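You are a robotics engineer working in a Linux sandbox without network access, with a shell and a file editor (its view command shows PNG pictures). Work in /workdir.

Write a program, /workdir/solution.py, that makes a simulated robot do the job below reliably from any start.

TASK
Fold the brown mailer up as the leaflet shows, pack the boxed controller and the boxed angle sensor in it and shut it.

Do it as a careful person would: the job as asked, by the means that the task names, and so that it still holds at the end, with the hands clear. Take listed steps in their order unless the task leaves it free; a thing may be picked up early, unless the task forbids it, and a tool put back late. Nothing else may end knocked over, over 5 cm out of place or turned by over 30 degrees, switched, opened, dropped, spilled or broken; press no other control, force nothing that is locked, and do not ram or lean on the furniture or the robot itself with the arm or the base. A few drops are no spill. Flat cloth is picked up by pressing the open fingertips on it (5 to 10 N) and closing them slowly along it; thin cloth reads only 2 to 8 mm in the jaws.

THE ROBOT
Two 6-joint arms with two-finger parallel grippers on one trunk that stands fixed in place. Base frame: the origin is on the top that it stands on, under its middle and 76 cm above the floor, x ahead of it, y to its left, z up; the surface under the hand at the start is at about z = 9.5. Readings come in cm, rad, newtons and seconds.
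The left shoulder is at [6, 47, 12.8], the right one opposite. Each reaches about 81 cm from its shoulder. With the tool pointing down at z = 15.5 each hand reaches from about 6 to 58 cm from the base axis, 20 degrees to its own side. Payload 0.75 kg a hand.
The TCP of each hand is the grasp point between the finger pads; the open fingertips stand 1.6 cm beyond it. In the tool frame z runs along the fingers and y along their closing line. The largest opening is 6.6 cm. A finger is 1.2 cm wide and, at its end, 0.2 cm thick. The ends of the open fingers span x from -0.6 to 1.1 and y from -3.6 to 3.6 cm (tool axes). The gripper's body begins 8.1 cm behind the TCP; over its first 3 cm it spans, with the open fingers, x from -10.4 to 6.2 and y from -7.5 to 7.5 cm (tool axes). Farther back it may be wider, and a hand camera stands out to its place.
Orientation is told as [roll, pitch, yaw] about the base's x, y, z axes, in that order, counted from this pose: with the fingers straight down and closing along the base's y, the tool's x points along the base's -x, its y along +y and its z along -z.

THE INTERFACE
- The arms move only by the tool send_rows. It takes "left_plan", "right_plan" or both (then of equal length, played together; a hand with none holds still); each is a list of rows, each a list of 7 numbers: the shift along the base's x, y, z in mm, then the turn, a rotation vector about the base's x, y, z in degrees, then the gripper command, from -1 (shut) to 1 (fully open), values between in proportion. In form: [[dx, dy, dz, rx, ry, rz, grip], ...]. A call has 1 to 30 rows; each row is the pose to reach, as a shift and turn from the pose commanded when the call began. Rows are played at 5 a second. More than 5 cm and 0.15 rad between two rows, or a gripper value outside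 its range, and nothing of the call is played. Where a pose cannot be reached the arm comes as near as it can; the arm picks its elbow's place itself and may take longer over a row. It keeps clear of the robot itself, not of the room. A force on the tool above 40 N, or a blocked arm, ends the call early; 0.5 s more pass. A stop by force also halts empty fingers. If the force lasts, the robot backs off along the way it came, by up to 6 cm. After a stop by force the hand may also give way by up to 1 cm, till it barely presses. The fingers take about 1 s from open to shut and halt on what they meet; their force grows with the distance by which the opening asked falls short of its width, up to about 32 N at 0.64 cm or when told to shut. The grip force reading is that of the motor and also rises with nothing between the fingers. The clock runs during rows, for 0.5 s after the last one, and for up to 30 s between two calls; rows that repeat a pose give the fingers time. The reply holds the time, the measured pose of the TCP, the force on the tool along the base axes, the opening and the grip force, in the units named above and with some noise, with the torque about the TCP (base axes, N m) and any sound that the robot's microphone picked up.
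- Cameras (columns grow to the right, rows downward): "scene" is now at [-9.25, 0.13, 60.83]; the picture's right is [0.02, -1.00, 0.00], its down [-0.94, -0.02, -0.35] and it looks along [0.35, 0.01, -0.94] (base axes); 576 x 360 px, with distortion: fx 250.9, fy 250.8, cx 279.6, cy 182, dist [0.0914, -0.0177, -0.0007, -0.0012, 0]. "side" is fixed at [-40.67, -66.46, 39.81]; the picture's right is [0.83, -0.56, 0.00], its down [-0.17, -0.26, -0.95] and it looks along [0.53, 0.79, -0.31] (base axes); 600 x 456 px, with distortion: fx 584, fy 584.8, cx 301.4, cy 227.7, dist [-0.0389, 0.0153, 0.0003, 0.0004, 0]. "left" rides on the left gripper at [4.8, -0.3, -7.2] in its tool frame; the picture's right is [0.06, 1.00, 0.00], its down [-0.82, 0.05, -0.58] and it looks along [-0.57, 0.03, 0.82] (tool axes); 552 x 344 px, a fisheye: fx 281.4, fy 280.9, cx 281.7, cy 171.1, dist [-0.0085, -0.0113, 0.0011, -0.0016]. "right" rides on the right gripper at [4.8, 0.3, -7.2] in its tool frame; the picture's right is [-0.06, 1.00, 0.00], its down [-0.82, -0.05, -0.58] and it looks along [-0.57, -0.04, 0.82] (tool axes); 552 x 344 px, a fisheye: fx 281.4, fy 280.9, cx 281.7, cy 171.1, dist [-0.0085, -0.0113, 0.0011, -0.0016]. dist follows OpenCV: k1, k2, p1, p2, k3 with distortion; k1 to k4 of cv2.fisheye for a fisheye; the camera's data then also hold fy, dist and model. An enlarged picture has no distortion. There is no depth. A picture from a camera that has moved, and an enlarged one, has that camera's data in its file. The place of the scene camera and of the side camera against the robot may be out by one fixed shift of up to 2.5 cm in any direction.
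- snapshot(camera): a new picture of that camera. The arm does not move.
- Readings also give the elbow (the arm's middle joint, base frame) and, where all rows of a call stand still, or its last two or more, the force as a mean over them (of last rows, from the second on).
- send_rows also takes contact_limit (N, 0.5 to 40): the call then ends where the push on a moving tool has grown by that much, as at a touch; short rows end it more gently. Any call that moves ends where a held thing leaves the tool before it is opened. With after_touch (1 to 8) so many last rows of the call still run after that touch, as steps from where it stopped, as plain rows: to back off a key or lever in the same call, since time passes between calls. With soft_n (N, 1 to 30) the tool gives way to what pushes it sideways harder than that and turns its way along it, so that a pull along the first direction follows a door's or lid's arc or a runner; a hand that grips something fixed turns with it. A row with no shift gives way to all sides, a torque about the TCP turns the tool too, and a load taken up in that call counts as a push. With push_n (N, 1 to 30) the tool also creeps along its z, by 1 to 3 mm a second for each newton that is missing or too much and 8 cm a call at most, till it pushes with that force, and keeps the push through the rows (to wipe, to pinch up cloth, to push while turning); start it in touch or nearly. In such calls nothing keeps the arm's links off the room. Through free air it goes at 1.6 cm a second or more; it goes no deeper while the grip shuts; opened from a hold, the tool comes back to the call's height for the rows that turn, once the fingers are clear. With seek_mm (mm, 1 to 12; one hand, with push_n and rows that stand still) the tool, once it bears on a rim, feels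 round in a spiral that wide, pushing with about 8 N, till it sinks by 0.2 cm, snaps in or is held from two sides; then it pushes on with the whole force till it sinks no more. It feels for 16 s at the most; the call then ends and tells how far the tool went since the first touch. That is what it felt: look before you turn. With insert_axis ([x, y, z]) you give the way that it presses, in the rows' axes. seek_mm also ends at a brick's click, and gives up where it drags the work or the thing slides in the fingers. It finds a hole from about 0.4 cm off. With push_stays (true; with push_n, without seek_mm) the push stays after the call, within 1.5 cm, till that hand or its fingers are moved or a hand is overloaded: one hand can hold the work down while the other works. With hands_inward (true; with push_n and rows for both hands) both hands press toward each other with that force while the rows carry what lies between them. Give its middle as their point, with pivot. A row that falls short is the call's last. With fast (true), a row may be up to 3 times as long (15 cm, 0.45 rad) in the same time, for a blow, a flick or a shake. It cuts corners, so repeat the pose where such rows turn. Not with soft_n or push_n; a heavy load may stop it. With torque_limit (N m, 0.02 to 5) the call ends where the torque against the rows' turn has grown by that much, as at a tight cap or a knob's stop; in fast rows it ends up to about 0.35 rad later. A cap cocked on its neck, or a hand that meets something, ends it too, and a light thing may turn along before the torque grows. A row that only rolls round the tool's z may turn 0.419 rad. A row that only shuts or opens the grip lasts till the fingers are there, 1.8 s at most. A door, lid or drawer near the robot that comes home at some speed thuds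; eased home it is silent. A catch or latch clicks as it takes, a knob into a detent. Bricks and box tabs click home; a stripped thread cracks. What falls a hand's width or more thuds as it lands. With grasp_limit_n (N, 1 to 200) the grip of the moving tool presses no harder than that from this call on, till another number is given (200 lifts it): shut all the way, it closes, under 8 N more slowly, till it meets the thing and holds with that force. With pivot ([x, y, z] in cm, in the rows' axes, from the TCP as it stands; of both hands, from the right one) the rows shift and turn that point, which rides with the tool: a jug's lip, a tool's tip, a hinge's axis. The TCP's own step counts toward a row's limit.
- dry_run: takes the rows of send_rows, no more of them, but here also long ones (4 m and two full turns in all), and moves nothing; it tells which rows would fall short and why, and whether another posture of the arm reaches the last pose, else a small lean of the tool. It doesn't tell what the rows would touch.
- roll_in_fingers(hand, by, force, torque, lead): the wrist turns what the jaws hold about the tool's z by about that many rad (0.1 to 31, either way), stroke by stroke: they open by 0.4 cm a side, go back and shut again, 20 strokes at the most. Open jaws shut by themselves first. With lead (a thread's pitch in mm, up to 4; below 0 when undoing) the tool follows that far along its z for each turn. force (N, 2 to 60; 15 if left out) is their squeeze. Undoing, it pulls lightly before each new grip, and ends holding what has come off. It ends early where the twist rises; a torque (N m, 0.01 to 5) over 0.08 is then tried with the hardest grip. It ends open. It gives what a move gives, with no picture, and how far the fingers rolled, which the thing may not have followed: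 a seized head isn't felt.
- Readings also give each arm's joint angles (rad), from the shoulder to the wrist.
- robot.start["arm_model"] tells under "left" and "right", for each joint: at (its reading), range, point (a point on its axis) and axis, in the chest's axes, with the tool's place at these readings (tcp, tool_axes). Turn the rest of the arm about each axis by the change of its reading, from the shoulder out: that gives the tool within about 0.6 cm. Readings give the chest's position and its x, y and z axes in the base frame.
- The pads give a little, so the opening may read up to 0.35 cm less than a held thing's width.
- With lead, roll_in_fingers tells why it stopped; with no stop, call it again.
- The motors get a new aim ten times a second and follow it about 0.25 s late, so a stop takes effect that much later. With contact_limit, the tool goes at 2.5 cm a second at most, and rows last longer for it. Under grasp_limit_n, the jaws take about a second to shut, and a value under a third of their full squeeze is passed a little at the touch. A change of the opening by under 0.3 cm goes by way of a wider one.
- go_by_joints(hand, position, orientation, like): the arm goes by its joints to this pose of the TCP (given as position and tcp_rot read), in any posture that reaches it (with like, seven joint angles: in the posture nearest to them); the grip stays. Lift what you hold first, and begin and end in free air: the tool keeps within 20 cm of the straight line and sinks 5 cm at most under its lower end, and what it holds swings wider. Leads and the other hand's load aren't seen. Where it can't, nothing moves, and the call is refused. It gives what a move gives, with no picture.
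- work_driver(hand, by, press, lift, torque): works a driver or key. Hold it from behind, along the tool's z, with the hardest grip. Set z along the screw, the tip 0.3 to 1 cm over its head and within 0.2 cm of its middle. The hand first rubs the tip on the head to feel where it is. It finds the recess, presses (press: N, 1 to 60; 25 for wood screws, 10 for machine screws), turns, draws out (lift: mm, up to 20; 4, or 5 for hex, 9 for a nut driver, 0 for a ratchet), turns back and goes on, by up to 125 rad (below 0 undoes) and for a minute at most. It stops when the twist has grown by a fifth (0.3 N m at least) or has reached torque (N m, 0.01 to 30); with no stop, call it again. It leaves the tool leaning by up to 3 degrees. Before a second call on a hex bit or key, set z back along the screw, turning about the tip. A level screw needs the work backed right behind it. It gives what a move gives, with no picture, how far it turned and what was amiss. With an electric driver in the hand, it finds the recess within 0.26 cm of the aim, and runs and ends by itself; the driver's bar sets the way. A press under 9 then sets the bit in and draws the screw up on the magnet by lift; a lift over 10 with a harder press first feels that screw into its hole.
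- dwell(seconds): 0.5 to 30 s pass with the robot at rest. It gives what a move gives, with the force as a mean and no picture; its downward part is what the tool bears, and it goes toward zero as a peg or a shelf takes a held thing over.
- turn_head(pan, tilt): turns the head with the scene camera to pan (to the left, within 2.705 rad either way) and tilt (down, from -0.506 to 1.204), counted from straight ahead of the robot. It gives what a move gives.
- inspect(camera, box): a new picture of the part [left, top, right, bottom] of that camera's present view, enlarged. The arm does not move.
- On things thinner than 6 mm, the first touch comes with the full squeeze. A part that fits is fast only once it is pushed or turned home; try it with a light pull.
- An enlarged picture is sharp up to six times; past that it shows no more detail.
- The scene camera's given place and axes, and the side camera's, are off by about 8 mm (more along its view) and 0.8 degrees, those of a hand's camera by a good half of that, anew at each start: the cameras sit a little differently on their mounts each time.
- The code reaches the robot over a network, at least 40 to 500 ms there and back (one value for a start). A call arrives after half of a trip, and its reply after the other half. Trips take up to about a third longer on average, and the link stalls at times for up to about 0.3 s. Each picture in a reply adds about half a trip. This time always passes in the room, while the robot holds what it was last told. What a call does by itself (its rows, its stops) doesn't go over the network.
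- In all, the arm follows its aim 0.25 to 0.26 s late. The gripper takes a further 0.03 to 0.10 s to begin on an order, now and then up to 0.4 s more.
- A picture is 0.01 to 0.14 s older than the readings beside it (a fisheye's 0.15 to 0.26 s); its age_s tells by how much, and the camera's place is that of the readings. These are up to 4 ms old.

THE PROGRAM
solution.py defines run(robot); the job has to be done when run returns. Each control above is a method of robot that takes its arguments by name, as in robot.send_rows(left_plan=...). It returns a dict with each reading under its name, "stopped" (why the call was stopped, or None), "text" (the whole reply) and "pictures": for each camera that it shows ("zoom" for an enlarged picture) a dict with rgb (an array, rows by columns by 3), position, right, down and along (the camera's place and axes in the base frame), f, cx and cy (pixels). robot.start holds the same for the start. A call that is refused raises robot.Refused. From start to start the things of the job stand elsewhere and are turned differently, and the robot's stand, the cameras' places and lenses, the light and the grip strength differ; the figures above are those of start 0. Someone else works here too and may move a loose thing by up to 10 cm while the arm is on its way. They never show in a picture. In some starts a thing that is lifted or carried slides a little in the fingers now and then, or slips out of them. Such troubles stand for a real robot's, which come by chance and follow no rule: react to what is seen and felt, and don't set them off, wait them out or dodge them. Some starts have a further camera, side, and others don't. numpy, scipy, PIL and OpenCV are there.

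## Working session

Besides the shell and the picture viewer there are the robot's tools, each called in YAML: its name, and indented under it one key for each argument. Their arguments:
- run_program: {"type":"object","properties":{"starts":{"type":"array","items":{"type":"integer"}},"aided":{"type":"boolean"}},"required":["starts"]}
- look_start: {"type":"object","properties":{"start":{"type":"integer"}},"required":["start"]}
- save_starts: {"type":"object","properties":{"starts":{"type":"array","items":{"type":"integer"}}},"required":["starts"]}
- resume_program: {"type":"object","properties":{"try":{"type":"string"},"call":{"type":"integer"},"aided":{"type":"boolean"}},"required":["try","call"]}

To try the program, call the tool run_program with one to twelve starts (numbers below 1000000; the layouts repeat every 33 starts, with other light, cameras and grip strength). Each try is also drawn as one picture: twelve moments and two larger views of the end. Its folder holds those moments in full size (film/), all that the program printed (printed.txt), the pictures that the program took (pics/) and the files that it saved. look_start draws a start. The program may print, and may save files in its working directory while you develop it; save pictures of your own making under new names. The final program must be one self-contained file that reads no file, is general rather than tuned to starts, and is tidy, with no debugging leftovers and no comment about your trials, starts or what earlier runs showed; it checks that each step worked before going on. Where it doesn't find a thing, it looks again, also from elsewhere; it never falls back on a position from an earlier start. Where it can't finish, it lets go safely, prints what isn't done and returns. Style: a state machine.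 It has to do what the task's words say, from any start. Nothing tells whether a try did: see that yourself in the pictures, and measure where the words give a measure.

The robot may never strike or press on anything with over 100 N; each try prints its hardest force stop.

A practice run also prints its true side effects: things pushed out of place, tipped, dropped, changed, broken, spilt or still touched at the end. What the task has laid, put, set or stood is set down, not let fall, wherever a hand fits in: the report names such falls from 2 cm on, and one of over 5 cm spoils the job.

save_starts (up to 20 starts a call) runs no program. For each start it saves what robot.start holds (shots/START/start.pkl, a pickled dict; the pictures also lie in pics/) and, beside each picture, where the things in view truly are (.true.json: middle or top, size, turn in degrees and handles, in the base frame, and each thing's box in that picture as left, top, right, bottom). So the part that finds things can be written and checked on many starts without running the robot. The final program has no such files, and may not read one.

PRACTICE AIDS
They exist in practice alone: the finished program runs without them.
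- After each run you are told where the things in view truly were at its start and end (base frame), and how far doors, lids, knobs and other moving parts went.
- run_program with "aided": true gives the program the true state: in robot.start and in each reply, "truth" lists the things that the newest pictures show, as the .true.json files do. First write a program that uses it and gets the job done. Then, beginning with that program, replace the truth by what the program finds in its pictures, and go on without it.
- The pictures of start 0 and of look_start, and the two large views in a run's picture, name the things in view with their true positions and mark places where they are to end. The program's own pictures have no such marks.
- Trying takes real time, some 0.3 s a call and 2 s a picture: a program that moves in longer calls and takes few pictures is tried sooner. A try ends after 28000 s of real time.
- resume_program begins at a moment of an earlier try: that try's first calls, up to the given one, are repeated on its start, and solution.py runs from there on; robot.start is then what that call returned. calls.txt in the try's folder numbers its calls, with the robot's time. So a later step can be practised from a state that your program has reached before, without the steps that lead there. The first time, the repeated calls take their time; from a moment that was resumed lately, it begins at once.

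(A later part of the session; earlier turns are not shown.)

```bash
cd /workdir && python3 dev/sum.py 88 88 | cut -c1-260; for s in 100 101 105 107; do echo == $s; grep -B7 -A9 "FAILED pick" runs/088_start$s/log.txt | grep -v "look\|STATE\|room\|dry" | cut -c1-170; done
```

```text
088_start100 778 #387 END done cpu 1007 minshare 0.77 err 0.9 d d d FW62/62 BW92/90 e e BW87/87 sq0.7 clk e e sq0.73 clk c(1.1,0.5,90) room c(3.0,0.7,93) c(3.1,0.6,93) a(-2.8,0.7,-89) TF47/45 s L88/92BW91/91
    roll_side: 311 #142 TEXT ['stopped in row 7 (left hand): the held thing left the tool; the commanded pose is now the measured one']
    roll_side: 453 #211 TEXT ['stopped in row 7 (left hand): the held thing left the tool; the commanded pose is now the measured one']
    pick: 572 #278 FAILED pick the right hand has not got the boxed angle sensor
088_start101 805 #389 END done cpu 1065 minshare 0.72 err 0.4 d d d FW64/64 BW92/91 e e BW87/87 sq0.76 clk e e sq0.72 clk c(1.1,0.3,90) room c(2.7,0.5,96) c(3.4,0.6,96) a(-2.8,0.5,-87) TF47/46 s L91/91BW91/91
    roll_side: 314 #139 TEXT ['stopped in row 7 (left hand): the held thing left the tool; the commanded pose is now the measured one']
    pick: 534 #249 FAILED pick the fingers came down on the boxed controller
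088_start102 745 #357 END done cpu 965 minshare 0.75 err 0.8 d d FW63/63 BW92/91 e e BW86/87 sq0.73 clk e e sq0.8 clk c(1.4,0.1,92) room c(2.8,0.4,94) a(-2.9,0.4,-90) TF45/44 s s L91/91BW91/91
    roll_side: 293 #130 TEXT ['stopped in row 7 (left hand): the held thing left the tool; the commanded pose is now the measured one']
    roll_side: 440 #201 TEXT ['stopped in row 7 (left hand): the held thing left the tool; the commanded pose is now the measured one']
088_start103 770 #360 END done cpu 1039 minshare 0.84 err 0.6 d d d FW68/69 BW94/92 e e BW87/88 sq0.72 clk e e sq0.72 clk c(1.2,0.4,-90) room c(2.7,0.8,-86) c(3.2,0.6,-84) a(-2.7,0.5,-87) TF46/44 s L91/91BW91/91
088_start104 790 #363 END done cpu 1058 minshare 0.76 err 0.3 d d d FW57/58 BW93/92 e e BW86/87 sq0.7 clk e e sq0.8 clk c(1.1,0.4,-90) room c(2.9,0.6,-85) c(2.9,0.6,-86) a(-2.9,0.6,-90) TF45/44 s L91/92BW91/91
    roll_side: 320 #139 TEXT ['stopped in row 7 (left hand): the held thing left the tool; the commanded pose is now the measured one']
    roll_side: 474 #210 TEXT ['stopped in row 7 (left hand): the held thing left the tool; the commanded pose is now the measured one']
088_start105 808 #389 END done cpu 1023 minshare 0.81 err 0.5 d d d FW71/71 BW91/91 e e BW86/87 sq0.75 clk e e e sq0.77 clk c(0.8,0.4,91) room c(2.8,0.7,96) c(3.4,0.6,96) a(-2.8,0.8,93) TF46/45 s L91/91BW91/91
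    roll_side: 310 #139 TEXT ['stopped in row 7 (left hand): the held thing left the tool; the commanded pose is now the measured one']
    roll_side: 473 #214 TEXT ['stopped in row 7 (left hand): the held thing left the tool; the commanded pose is now the measured one']
    pick: 595 #280 FAILED pick the fingers came down on the boxed angle sensor
088_start106 734 #363 END done cpu 960 minshare 0.64 err 0.7 d d d FW64/65 BW81/91 e e BW87/87 sq0.73 clk e e sq0.74 clk c(0.8,0.1,90) room c(3.0,0.6,94) a(-3.1,0.4,91) TF47/46 s L88/91BW91/91
    roll_side: 301 #139 TEXT ['stopped in row 7 (left hand): the held thing left the tool; the commanded pose is now the measured one']
    roll_side: 441 #208 TEXT ['stopped in row 7 (left hand): the held thing left the tool; the commanded pose is now the measured one']
088_start107 819 #386 END done cpu 1035 minshare 0.77 err 0.5 d d d FW72/72 BW91/90 e e BW86/87 sq0.75 clk e e sq0.74 clk c(1.2,0.1,90) room c(2.9,0.2,90) c(2.9,0.3,90) a(-2.9,0.4,90) TF47/45 s L88/92BW91/91
    roll_side: 313 #139 TEXT ['stopped in row 7 (left hand): the held thing left the tool; the commanded pose is now the measured one']
    roll_side: 472 #210 TEXT ['stopped in row 7 (left hand): the held thing left the tool; the commanded pose is now the measured one']
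    pick: 601 #277 FAILED pick the right hand has not got the boxed angle sensor
088_start108 829 #358 END done cpu 1014 minshare 0.73 err 0.8 d d FW56/57 BW93/92 e e BW87/87 sq0.76 clk e e sq0.73 clk c(1.4,0.9,90) room c(2.8,0.8,92) c(2.8,0.8,91) a(-3.1,0.4,89) TF45/44 s L88/91BW91/91
    roll_side: 325 #130 TEXT ['stopped in row 7 (left hand): the held thing left the tool; the commanded pose is now the measured one']
    roll_side: 497 #203 TEXT ['stopped in row 7 (left hand): the held thing left the tool; the commanded pose is now the measured one']
088_start109 742 #363 END done cpu 967 minshare 0.81 err 0.5 d d d FW70/70 BW91/90 e e BW87/87 sq0.7 clk e e sq0.75 clk c(1.0,0.2,-89) room c(3.1,0.4,-89) c(3.0,0.3,-89) a(-2.9,0.5,-89) TF46/45 s L91/92BW91/91
    roll_side: 299 #138 TEXT ['stopped in row 7 (left hand): the held thing left the tool; the commanded pose is now the measured one']
    roll_side: 444 #207 TEXT ['stopped in row 7 (left hand): the held thing left the tool; the commanded pose is now the measured one']
088_start110 829 #357 END done cpu 1004 minshare 0.79 err 0.8 d d FW65/65 BW94/92 e e BW87/87 sq0.73 clk e e sq0.77 clk c(1.1,0.2,90) room c(2.8,0.7,92) c(2.9,0.6,92) a(-2.9,0.2,-91) TF46/45 s s L91/91BW91/91
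    roll_side: 324 #131 TEXT ['stopped in row 7 (left hand): the held thing left the tool; the commanded pose is now the measured one']
    roll_side: 488 #200 TEXT ['stopped in row 7 (left hand): the held thing left the tool; the commanded pose is now the measured one']
088_start111 738 #359 END done cpu 1027 minshare 0.66 err 0.7 d d FW65/64 BW92/90 e e BW87/87 sq0.76 clk e e sq0.72 clk c(1.4,-0.1,91) room c(3.1,0.3,96) c(3.2,0.3,96) a(-2.8,0.3,92) TF46/45 s s L91/92BW91/91
    roll_side: 293 #132 TEXT ['stopped in row 7 (left hand): the held thing left the tool; the commanded pose is now the measured one']
    roll_side: 435 #203 TEXT ['stopped in row 7 (left hand): the held thing left the tool; the commanded pose is now the measured one']
== 100
556 #270   parcel angle sensor [ 11.19 -24.68   2.3 ] -77.0 0.76
566 #274   parcel angle sensor [ 10.83 -24.95   2.3 ] -78.0 0.92
570 #277   down r tip [ 10.53 -24.55   1.42] err [-0.19 -0.09  0.07] rot [-0.08  0.53 -0.4 ] F [-0.4  0.4  0.8] w 6.63
572 #278   gripped r tip [ 10.54 -24.64   1.37] err [-0.18 -0.18  0.02] rot [-0.27  0.6  -0.29] F [ 0.1 -0.8  1.5] w 2.96
572 #278 FAILED pick the right hand has not got the boxed angle sensor
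586 #292   parcel controller [15.84 13.79  2.2 ] 115.0 0.74
586 #292   true controller [3.02 0.71 1.2 ] 93.0 0
586 #293   parcel angle sensor [ 18.47 -20.89   2.3 ] -72.0 0.73
== 101
522 #242   parcel controller [ 10.35 -19.01   2.4 ] -99.0 0.67
530 #246   parcel controller [ 10.18 -19.23   2.4 ] -100.0 0.8
534 #249   down r tip [ 10.29 -18.07   2.32] err [-0.12 -0.12  0.87] rot [-0.24  1.22  0.05] F [0.3 0.  0.6] w 6.59
534 #249 FAILED pick the fingers came down on the boxed controller
545 #260   parcel controller [ 10.35 -19.01   2.4 ] -99.0 0.67
552 #264   parcel controller [ 10.18 -19.23   2.4 ] -100.0 0.78
== 105
581 #272   true controller [2.8  0.68 1.2 ] 96.0 0
581 #273   parcel angle sensor [ 14.16 -25.88   2.3 ] -35.0 0.69
591 #277   parcel angle sensor [ 14.34 -26.17   2.3 ] -36.0 0.56
595 #280   down r tip [ 13.95 -25.61   2.23] err [0.01 0.27 0.88] rot [ 1.08 -0.02 -0.36] F [-2.8 -7.4 28.2] w 6.49
595 #280 FAILED pick the fingers came down on the boxed angle sensor
610 #294   parcel controller [14.95 13.74  2.2 ] 115.0 0.72
610 #294   true controller [2.8  0.68 1.2 ] 96.0 0
610 #295   parcel angle sensor [ 17.31 -23.66   2.3 ] -30.0 0.68
== 107
583 #269   parcel angle sensor [ 12.89 -28.36   2.3 ] 12.0 0.77
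594 #273   parcel angle sensor [ 12.68 -28.71   2.3 ] 12.0 0.54
599 #276   down r tip [ 12.07 -29.2    1.52] err [-0.12 -0.38  0.17] rot [-0.86  0.32 -0.27] F [-0.6 -0.5  1.8] w 6.6
601 #277   gripped r tip [ 12.1  -29.25   1.38] err [-0.09 -0.44  0.03] rot [-1.2   0.2  -0.32] F [0.3 0.4 0.8] w 2.99
601 #277 FAILED pick the right hand has not got the boxed angle sensor
617 #291   parcel controller [15.53 13.31  2.2 ] 110.0 0.72
617 #291   true controller [2.85 0.24 1.2 ] 90.0 0
617 #292   parcel angle sensor [  8.85 -21.58   2.3 ] 18.0 0.79
```

```bash
cd /workdir && wc -l src/*.py && cat src/g_shut.py
```

```text
  148 src/a_geometry.py
  281 src/b_vision.py
  264 src/c_arms.py
   64 src/d_boxes.py
  120 src/d_eyes.py
  629 src/e_job.py
  178 src/f_pack.py
  145 src/g_shut.py
    5 src/z_run.py
 1834 total
    # ---- shutting

    def hold_tuck(self):
        self.take_hold('left', 'tuck flap', 0, -1)
        return 'choose_wing'

    def choose_wing(self):
        self.side = 'right' if self.mailer.fold['right lid wing'] < 75 else 'left'
        return 'fold_wing' if self.mailer.fold[f'{self.side} lid wing'] < 75 else 'fold_tuck'

    def wing_pose(self, u, w, behind):
        """One fingertip `u` outside the lid's edge and `w` before its face, the other that far behind the lid."""
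        s, axes = SIDES[self.side], self.mailer.frames()['lid'][0]
        tip = self.mailer.on('lid', s * (WING_HINGE + u), LID_HINGE + 4.4, (w - behind) / 2)
        return Pose(tip, tool_axes(axes @ vec(-s * sin(53), -cos(53), 0), Z), w + behind)

    def settle(self):
        """Lets the mailer, which can swivel in the grip, stand flat again and takes the tuck anew."""
        arm = self.hands['left']
        self.hands.holder = None
        level_with = arm.aim.shifted(max(0, arm.pose.tip[2] - arm.aim.tip[2]) * Z)
        self.hands.move(free=False, hold=1, left=[level_with, level_with.opened(0.6), level_with.opened(1.6)])
        self.look()
        grip = self.wall_pose('left', self.mailer, 'tuck flap', 0, -1)
        self.hands.move(hold=2, free=False, left=[grip.opened(1.6), grip])
        self.note_hold('left', 'tuck flap')

    def fold_wing(self):
        """The left hand turns a wing to the right one, which sweeps it round and pinches its crease."""
        def sweeping(angle):
            return self.wing_pose(3.2 * cos(angle) + 0.35 * sin(angle), 3.2 * sin(angle) - 0.1 * cos(angle), 1.0)

        name = f'{self.side} lid wing'
        self.slide(*([(11, 18, 10), (7.5, 18, -50)] if self.side == 'right' else [(10, 18, -30), (13, 18, 108)]), lift=0.4)
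        self.settle()
        self.hands.move(speed=0.5, free=False, left=self.pressing('left', self.hands['left'].aim, 0.4))
        start = sweeping(-22)
        self.approach('right', start.back(5))
        self.hands.move(right=[start.back(5), start])
        wide = self.wing_pose(-2.3, 2.6, 0.8)
        self.hands.move(speed=0.7, free=False, right=[sweeping(angle) for angle in np.r_[-10:126:15]] + [wide])
        SHOW('swept', 'right')
        self.hands.move(speed=0.5, free=False, hold=3, right=[self.wing_pose(-2.3, w, 0.1) for w in (1.8, 1.0, 0.25)])
        SHOW('pinched', 'right')
        self.hands.move(speed=0.7, free=False, right=[self.wing_pose(-2.3, 1.0, 0.4), wide] + [sweeping(angle) for angle in (115, 95, 70)]
                        + [sweeping(70).back(5)])
        self.mailer = self.mailer.folded({name: 95})
        self.look({name: 10, 'lid': 4, 'back wall': 4}, hands=['right'], held=True)
        self.expect(name, 75)
        self.mailer = self.mailer.folded({name: 95})
        self.park('right')
        return 'choose_wing'

    def fold_tuck(self):
        self.slide(SHUTTING, lift=0.4)
        self.settle()
        pressed = self.mailer.placed(*self.mailer.origin[:2], self.mailer.yaw, -0.4)
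        self.carry([pressed.folded({'tuck flap': angle}) for angle in np.r_[self.mailer.fold['tuck flap']:96:4, 96:51:-4]])
        self.let_go()
        self.look({'back wall': 4, 'lid': 6, 'tuck flap': 12})
        self.expect('tuck flap', 35)
        return 'lean_lid'

    def lean(self):
        """How far the lid is from upright."""
        return self.mailer.fold['lid'] + self.mailer.fold['back wall'] - 90

    def leant(self, lid, tuck):
        """The mailer with its lid that far from upright and its tuck folded that far."""
        return self.mailer.folded({'lid': lid + 90 - self.mailer.fold['back wall'], 'tuck flap': tuck})

    def spanning(self, front, tilt, opening):
        """The pose with one fingertip at a point and the other toward the back wall, raised by that angle."""
        line = self.mailer.along(0, cos(tilt), sin(tilt))
        return Pose(front + opening / 2 * line, tool_axes(self.mailer.along(0, sin(tilt), -cos(tilt)), self.mailer.along(-1, 0)), opening)

    def astride(self, lid, tuck, gap=0.0):
        """The hand astride the tuck's crease: one fingertip on the tuck, the other on the lid or `gap` behind it."""
        mailer, tilt = self.leant(max(lid, self.lean()), tuck), np.interp(lid, (0, 40, 60, 72), (-14, 15, 14, 10))
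        front = mailer.on('tuck flap', 0, TUCK_HINGE + np.interp(lid, (57, 72), (3.5, 2.2)), -0.1)
        normal = mailer.frames()['lid'][0][:, 2]
        span = (mailer.on('lid', 0, LID_HINGE, -0.1) - front) @ normal / (mailer.along(0, cos(tilt), sin(tilt)) @ normal)
        return self.spanning(front, tilt, min(OPEN, span + gap))

    def bearing(self, lid, reach, tilt):
        """The open hand with its rear fingertip on the lid, `reach` from the hinge."""
        tip = self.leant(lid, 0).on('lid', 0, LID_HINGE + reach, -0.1)
        return self.spanning(tip - OPEN * self.mailer.along(0, cos(tilt), sin(tilt)), tilt, OPEN)

    def lean_lid(self):
        """The left hand leans the lid over and leads the tuck in behind the front wall; the right one backs the mailer."""
        def backstop():
            return Pose(self.mailer.at(0, HALF_DEPTH - 0.25, 5), tool_axes(slant(92, 41), X), SHUT)

        arm = self.hands['left']
        if self.lean() > 55:
            return 'press_lid'
        if self.lean() < 20 and not self.lies_at(SHUTTING, 3):
            return 'hold_tuck'
        first = self.mailer.fold['tuck flap'] - 20
        self.approach('left', self.astride(self.lean(), first, 3))
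        self.look()
        rest, start = self.lean(), self.astride(self.lean(), first, 3)
        self.hands.move(left=[start.shifted(2 * Z), start])
        steps = [(rest, tuck, gap) for tuck, gap in zip(np.linspace(first, 88, 6), np.linspace(3, 1.5, 6))]
        steps += [step for step in ((5, 90, 0.3), (20, 92, 0.1)) if step[0] > rest] + [(30, 94)]
        self.hands.move(speed=0.6, free=False, left=[self.astride(*step) for step in steps])
        self.approach('right', backstop().back(4))
        self.hands.move(right=[backstop().back(4), backstop().back(1.5)])
        self.hands.move(speed=0.5, free=False, right=backstop())
        self.mailer = self.mailer.folded({'back wall': 91})
        SHOW('backed')
        self.hands.move(speed=0.4, free=False, hold=1, left=[self.astride(*step) for step in ((36, 98), (42, 103))])
        self.mailer = self.leant(42, 105)
        self.mailer = self.look({'lid': 7, 'tuck flap': 7}).folded({'back wall': 91})
        lag = np.clip(arm.aim.tip - arm.pose.tip, -0.5, 0.5)
        SAY('  lag', lag)
        steps = ((48, 112), (54, 113), (60, 111), (66, 103), (72, 95))
        self.hands.move(speed=0.4, free=False, hold=1, left=[self.astride(*step).shifted(lag) for step in steps])
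        SHOW('entered')
        self.hands.move(right=backstop().back(6))
        self.hands.move(speed=0.3, free=False, left=[self.bearing(*step).shifted(lag) for step in ((77, 5.3, 6), (81, 5.5, 2))])
        return 'press_lid'

    def press_lid(self):
        """Presses the lid flat, and looks across it from low down to see that it stays so."""
        arm, flat = self.hands['left'], self.bearing(92, 5.8, 0)
        if arm.aim.tip[2] > 20:
            self.come_to(self.bearing(min(self.lean(), 80), 5.8, 0).back(3))
        self.hands.move(speed=0.5, free=False, left=self.bearing(84, 5.7, 0))
        for depth in (0.2, 0.5, 0.8, 1.1):
            self.hands.move(speed=0.5, free=False, hold=1, left=self.pressing('left', flat, depth))
            SHOW('shut', 'left')
            if arm.force[2] > 11:
                break
        self.hands.move(speed=1, free=False, left=[flat, flat.back(6)])
        self.park('left')
        self.approach('right', LOOKOUT)
        self.hands.move(hold=1, right=LOOKOUT)
        self.mailer = self.mailer.folded({'back wall': 91, 'lid': 91, 'tuck flap': 88})
        self.look({'lid': 10, 'tuck flap': 10}, hands=['right'])
        self.park('right')
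        if self.lean() < 86.5:
            raise Failed('the lid does not stay shut')
        return 'done'
```

```bash
cd /workdir && cat src/f_pack.py
```

```text
    # ---- packing

    def turn_to_pack(self):
        self.bring(('tuck flap', 0, -1), (12, 17, 152), (12, 17, 20), PACKING, lift=0.4)
        return 'place' if self.load else 'take_stock'

    def take_stock(self):
        """Sees that what was packed lies inside, and that the first parcel is clear of the second one's berth."""
        if len(self.unpacked) == len(PARCELS):
            return 'pick'
        self.park('right')
        self.look()
        packed = {name: self.find_inside(name) for name in PARCELS if name not in self.unpacked}
        self.unpacked = [name for name in PARCELS if name not in packed or (not packed[name] and self.find_outside(name))]
        if not self.unpacked:
            return 'hold_tuck'
        first = packed.get('controller')
        in_the_way = first and ((first.corners - self.mailer.origin) @ self.mailer.axes[:, 0]).min() < -0.5
        return 'make_room' if in_the_way and self.may_try('spread', 2) else 'pick'

    def find_inside(self, name):
        view = self.eyes.close(np.array([self.mailer.at(u, v) for u in (-9, 9) for v in (-6, 6)]))
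        parcel = find_parcel(name, view, self.mailer.at(0, 0, CARD / 2), 5, self.mailer)
        return parcel if parcel and self.mailer.encloses(parcel.top) else None

    def find_outside(self, name):
        """A parcel as the head sees it on the table: on the right, or else beside the mailer."""
        view = self.eyes.wide()
        parcel = find_parcel(name, view, vec(6, -16, TRAY), 19) or find_parcel(name, view, vec(10, 10, 0), 13, self.mailer)
        return parcel if parcel and not self.mailer.encloses(parcel.top) else None

    def relay(self, goal):
        """Takes the right hand to a pose by way of the open space between post and shelf, where it does its turning."""
        def at_hub(pose):
            swivel = heading(HUB - SHOULDER['right']) - heading(pose.tip - SHOULDER['right'])
            return Pose(HUB, turn(swivel * Z) @ pose.axes, goal.opening)

        for pose in (at_hub(self.hands['right'].aim), at_hub(goal), goal):
            self.hands.travel(right=pose)

    def grasp(self, parcel, bulk, lean=0):
        """The pose that holds a parcel by its long sides, with the hand's bulk toward the end nearer to `bulk`."""
        end = parcel.axes[:, 0] * np.sign(parcel.axes[:, 0] @ bulk)
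        tip = parcel.top + (parcel.size[0] / 2 - 2.6) * end - 0.95 * Z
        pose = Pose(tip, tool_axes(slant(heading(-end), 4), end), OPEN)
        overlap = (pose.tip + FINGER_RIM @ pose.axes.T)[:, 0].max() - (SHELF[1] - 0.8)
        return pose.turned(turn((np.clip(7 * overlap, 0, 11) * -np.sign(end[1]) or lean) * end), tip)

    def room(self, parcel, pose):
        """How far the right hand keeps from things on the shelf, the post, its own base and its roll's limit."""
        joints = self.hands['right'].joints_for(pose)
        if joints is None:
            return -np.inf
        rim, shelf = (pose.tip + HAND_RIM @ pose.axes.T)[:, :2], np.clip(parcel.corners[:, 0].max() + 4, *SHELF)
        return min(shelf + 2 - rim[:, 0].max(), np.linalg.norm(rim, axis=1).min() - 3.8,
                   np.linalg.norm(rim - SHOULDER['right'][:2], axis=1).min() - 6.5, 40 * (JOINT_HIGH[5] - 0.04 - abs(joints[5])))

    def hover(self, parcel):
        """Looks at a parcel from close above; gives it as seen there, and the roomiest grasp that the arm can reach."""
        ways = [(sign * parcel.axes[:, 0], lean) for sign in (1, -1) for lean in (0, 7, -7, 12, -12)]
        rooms = [2.5 * np.tanh(self.room(parcel, self.grasp(parcel, *way)) / 2.5) - abs(way[1]) / 3.5 for way in ways]
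        SAY('  room', np.array(rooms))
        side = seen = None
        for bulk, lean in (ways[i] for i in np.argsort(rooms)[::-1]):
            grip = self.grasp(parcel, bulk, lean)
            if self.room(parcel, grip) < -1.5:
                continue
            if side is None or side @ bulk < 0:
                side = bulk
                self.relay(grip.shifted(-4 * bulk).at_height(12.5 if parcel.top[0] > 12 else 9))
                seen = find_parcel(parcel.name, self.eyes.from_hand('right'), parcel.top * [1, 1, 0] + TRAY * Z, 4)
                if not seen or np.linalg.norm(seen.top - parcel.top) > 2.5:
                    raise Failed(f'the boxed {parcel.name} is not where it was')
            grip = self.grasp(seen, bulk, lean)
            if self.hands.reaches('right', grip.shifted(-0.2 * Z)):
                return seen, grip
        raise Failed(f'the boxed {parcel.name} lies where the hand cannot get at it')

    def seek(self, name):
        """Looks for a parcel from the hand, in several places over the right of the table."""
        for x, y, bulk in ((14, -14, 150), (14, -26, 180), (12, -22, 0), (13, -8, 60)):
            self.relay(Pose(vec(x, y, 14), tool_axes(-Z, level(bulk)), OPEN))
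            parcel = find_parcel(name, self.eyes.from_hand('right'), vec(x, y, TRAY) + 8 * level(bulk), 14)
            if parcel:
                return parcel
        raise Failed(f'the boxed {name} is not to be found')

    def pick(self):
        name, arm = self.unpacked[0], self.hands['right']
        parcel = self.find_outside(name)
        if not parcel and self.find_inside(name):
            self.unpacked.remove(name)
            return 'take_stock'
        seen, grip = self.hover(parcel or self.seek(name))
        self.hands.move(hold=1, right=[grip.back(9), grip.back(2.4)])
        self.hands.move(speed=0.6, free=False, right=grip)
        SHOW('down', 'right')
        if arm.pose.tip[2] > grip.tip[2] + 0.6:
            raise Failed(f'the fingers came down on the boxed {name}')
        self.hands.move(free=False, hold=2, right=[grip.opened(seen.size[1] - 0.2), grip.opened(seen.size[1] - 1)])
        SHOW('gripped', 'right')
        self.load = Parcel(name, (seen.top - arm.pose.tip) @ arm.pose.axes * [1, 0, 1], arm.pose.axes.T @ seen.axes)
        self.check_load()
        self.hands.holder, self.source = 'right', grip
        self.hands.move(speed=1.5, free=False, right=arm.aim.back(9))
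        return 'place'

    def has_load(self):
        return abs(self.hands['right'].width - self.load.size[1] + 0.1) < 0.45

    def check_load(self):
        if not self.has_load():
            raise Failed(f'the right hand has not got the boxed {self.load.name}')

    def loaded(self, pose):
        """The parcel in the right hand, with that hand at this pose."""
        return Parcel(self.load.name, pose.tip + pose.axes @ self.load.top, pose.axes @ self.load.axes)

    def weigh_up_load(self):
        """Sees how the parcel now sits between the fingers."""
        self.check_load()
        pose, view = self.hands['right'].pose, self.eyes.from_hand('right')
        found = self.loaded(pose)
        score, found = best_match([found.moved(depth * Z).moved(rotation_vector=tilt * Y) for depth in (-0.8, -0.4, 0, 0.4)
                                   for tilt in range(-24, 25, 6)], view, (2, 0.1), 0.1)
        SAY('  load', round(float(score), 2), (found.top - self.loaded(pose).top) @ found.axes, turn_vector(self.loaded(pose).axes.T @ found.axes))
        if score > 0.3:
            self.load = Parcel(found.name, (found.top - pose.tip) @ pose.axes, pose.axes.T @ found.axes)

    def inside(self, u, v, w, opening):
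        """The right hand in the mailer, its jaws closing across it, leaning so as to clear both lid and front wall."""
        lean = np.interp(v, (-2, 0.5), (3, 17))
        return Pose(self.mailer.at(u, v, w), tool_axes(slant(self.mailer.yaw + 90, lean), self.mailer.along(0, -1)), opening)

    def set_down(self, pose):
        """Lowers the parcel till it bears, with the hand at about this pose, and lets go of it."""
        arm = self.hands['right']
        pose = pose.opened(arm.aim.opening)
        self.hands.move(speed=0.8, free=False, hold=1, right=[pose.shifted(height * Z) for height in (5, 1, 0.5, 0, -0.5)])
        SHOW('set down', 'right')
        self.check_load()
        if arm.pose.tip[2] > pose.tip[2] + 1.2:
            raise Failed(f'the boxed {self.load.name} came down on something')
        free = pose.at_height(arm.pose.tip[2]).opened(self.load.size[1] + 0.45)
        self.load = self.hands.holder = None
        self.hands.move(free=False, hold=2, right=[free.opened(pose.opening), free])
        self.hands.move(speed=1.5, free=False, right=[free.shifted(2 * Z), self.within_reach('right', free.shifted(8.5 * Z))])

    def place(self):
        name, arm = self.load.name, self.hands['right']
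        u, squeeze = BERTHS[name], arm.aim.opening

        def down():
            pose = self.inside(u, -1, 1.15, squeeze)
            middle = (self.loaded(pose).corners.mean(0) - self.mailer.origin) @ self.mailer.axes
            return self.inside(u, np.clip(-0.7 - middle[1], -2, 0.8), 1.15, squeeze)

        self.relay(self.within_reach('right', down().shifted(9.5 * Z)))
        self.look()
        self.weigh_up_load()
        self.hands.move(hold=1, right=self.within_reach('right', down().shifted(8.5 * Z)))
        self.set_down(down())
        self.unpacked.remove(name)
        return 'take_stock'

    def make_room(self):
        """Spreads the fingers between the first parcel and the far side wall, which shoves that parcel aside."""
        def low(opening):
            return self.inside(-2.7, 0.9, 1.0, opening)

        self.relay(self.within_reach('right', low(0.2).shifted(8 * Z)))
        self.look()
        self.hands.move(hold=1, right=self.within_reach('right', low(0.2).shifted(7 * Z)))
        self.hands.move(speed=1, free=False, right=low(0.2))
        self.hands.move(free=False, hold=1, right=[low(opening) for opening in np.linspace(0.7, 4.2, 8)])
        SHOW('spread', 'right')
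        self.hands.move(speed=1.5, free=False, right=[low(3.3), self.within_reach('right', low(3.3).shifted(9 * Z))])
        return 'take_stock'
```

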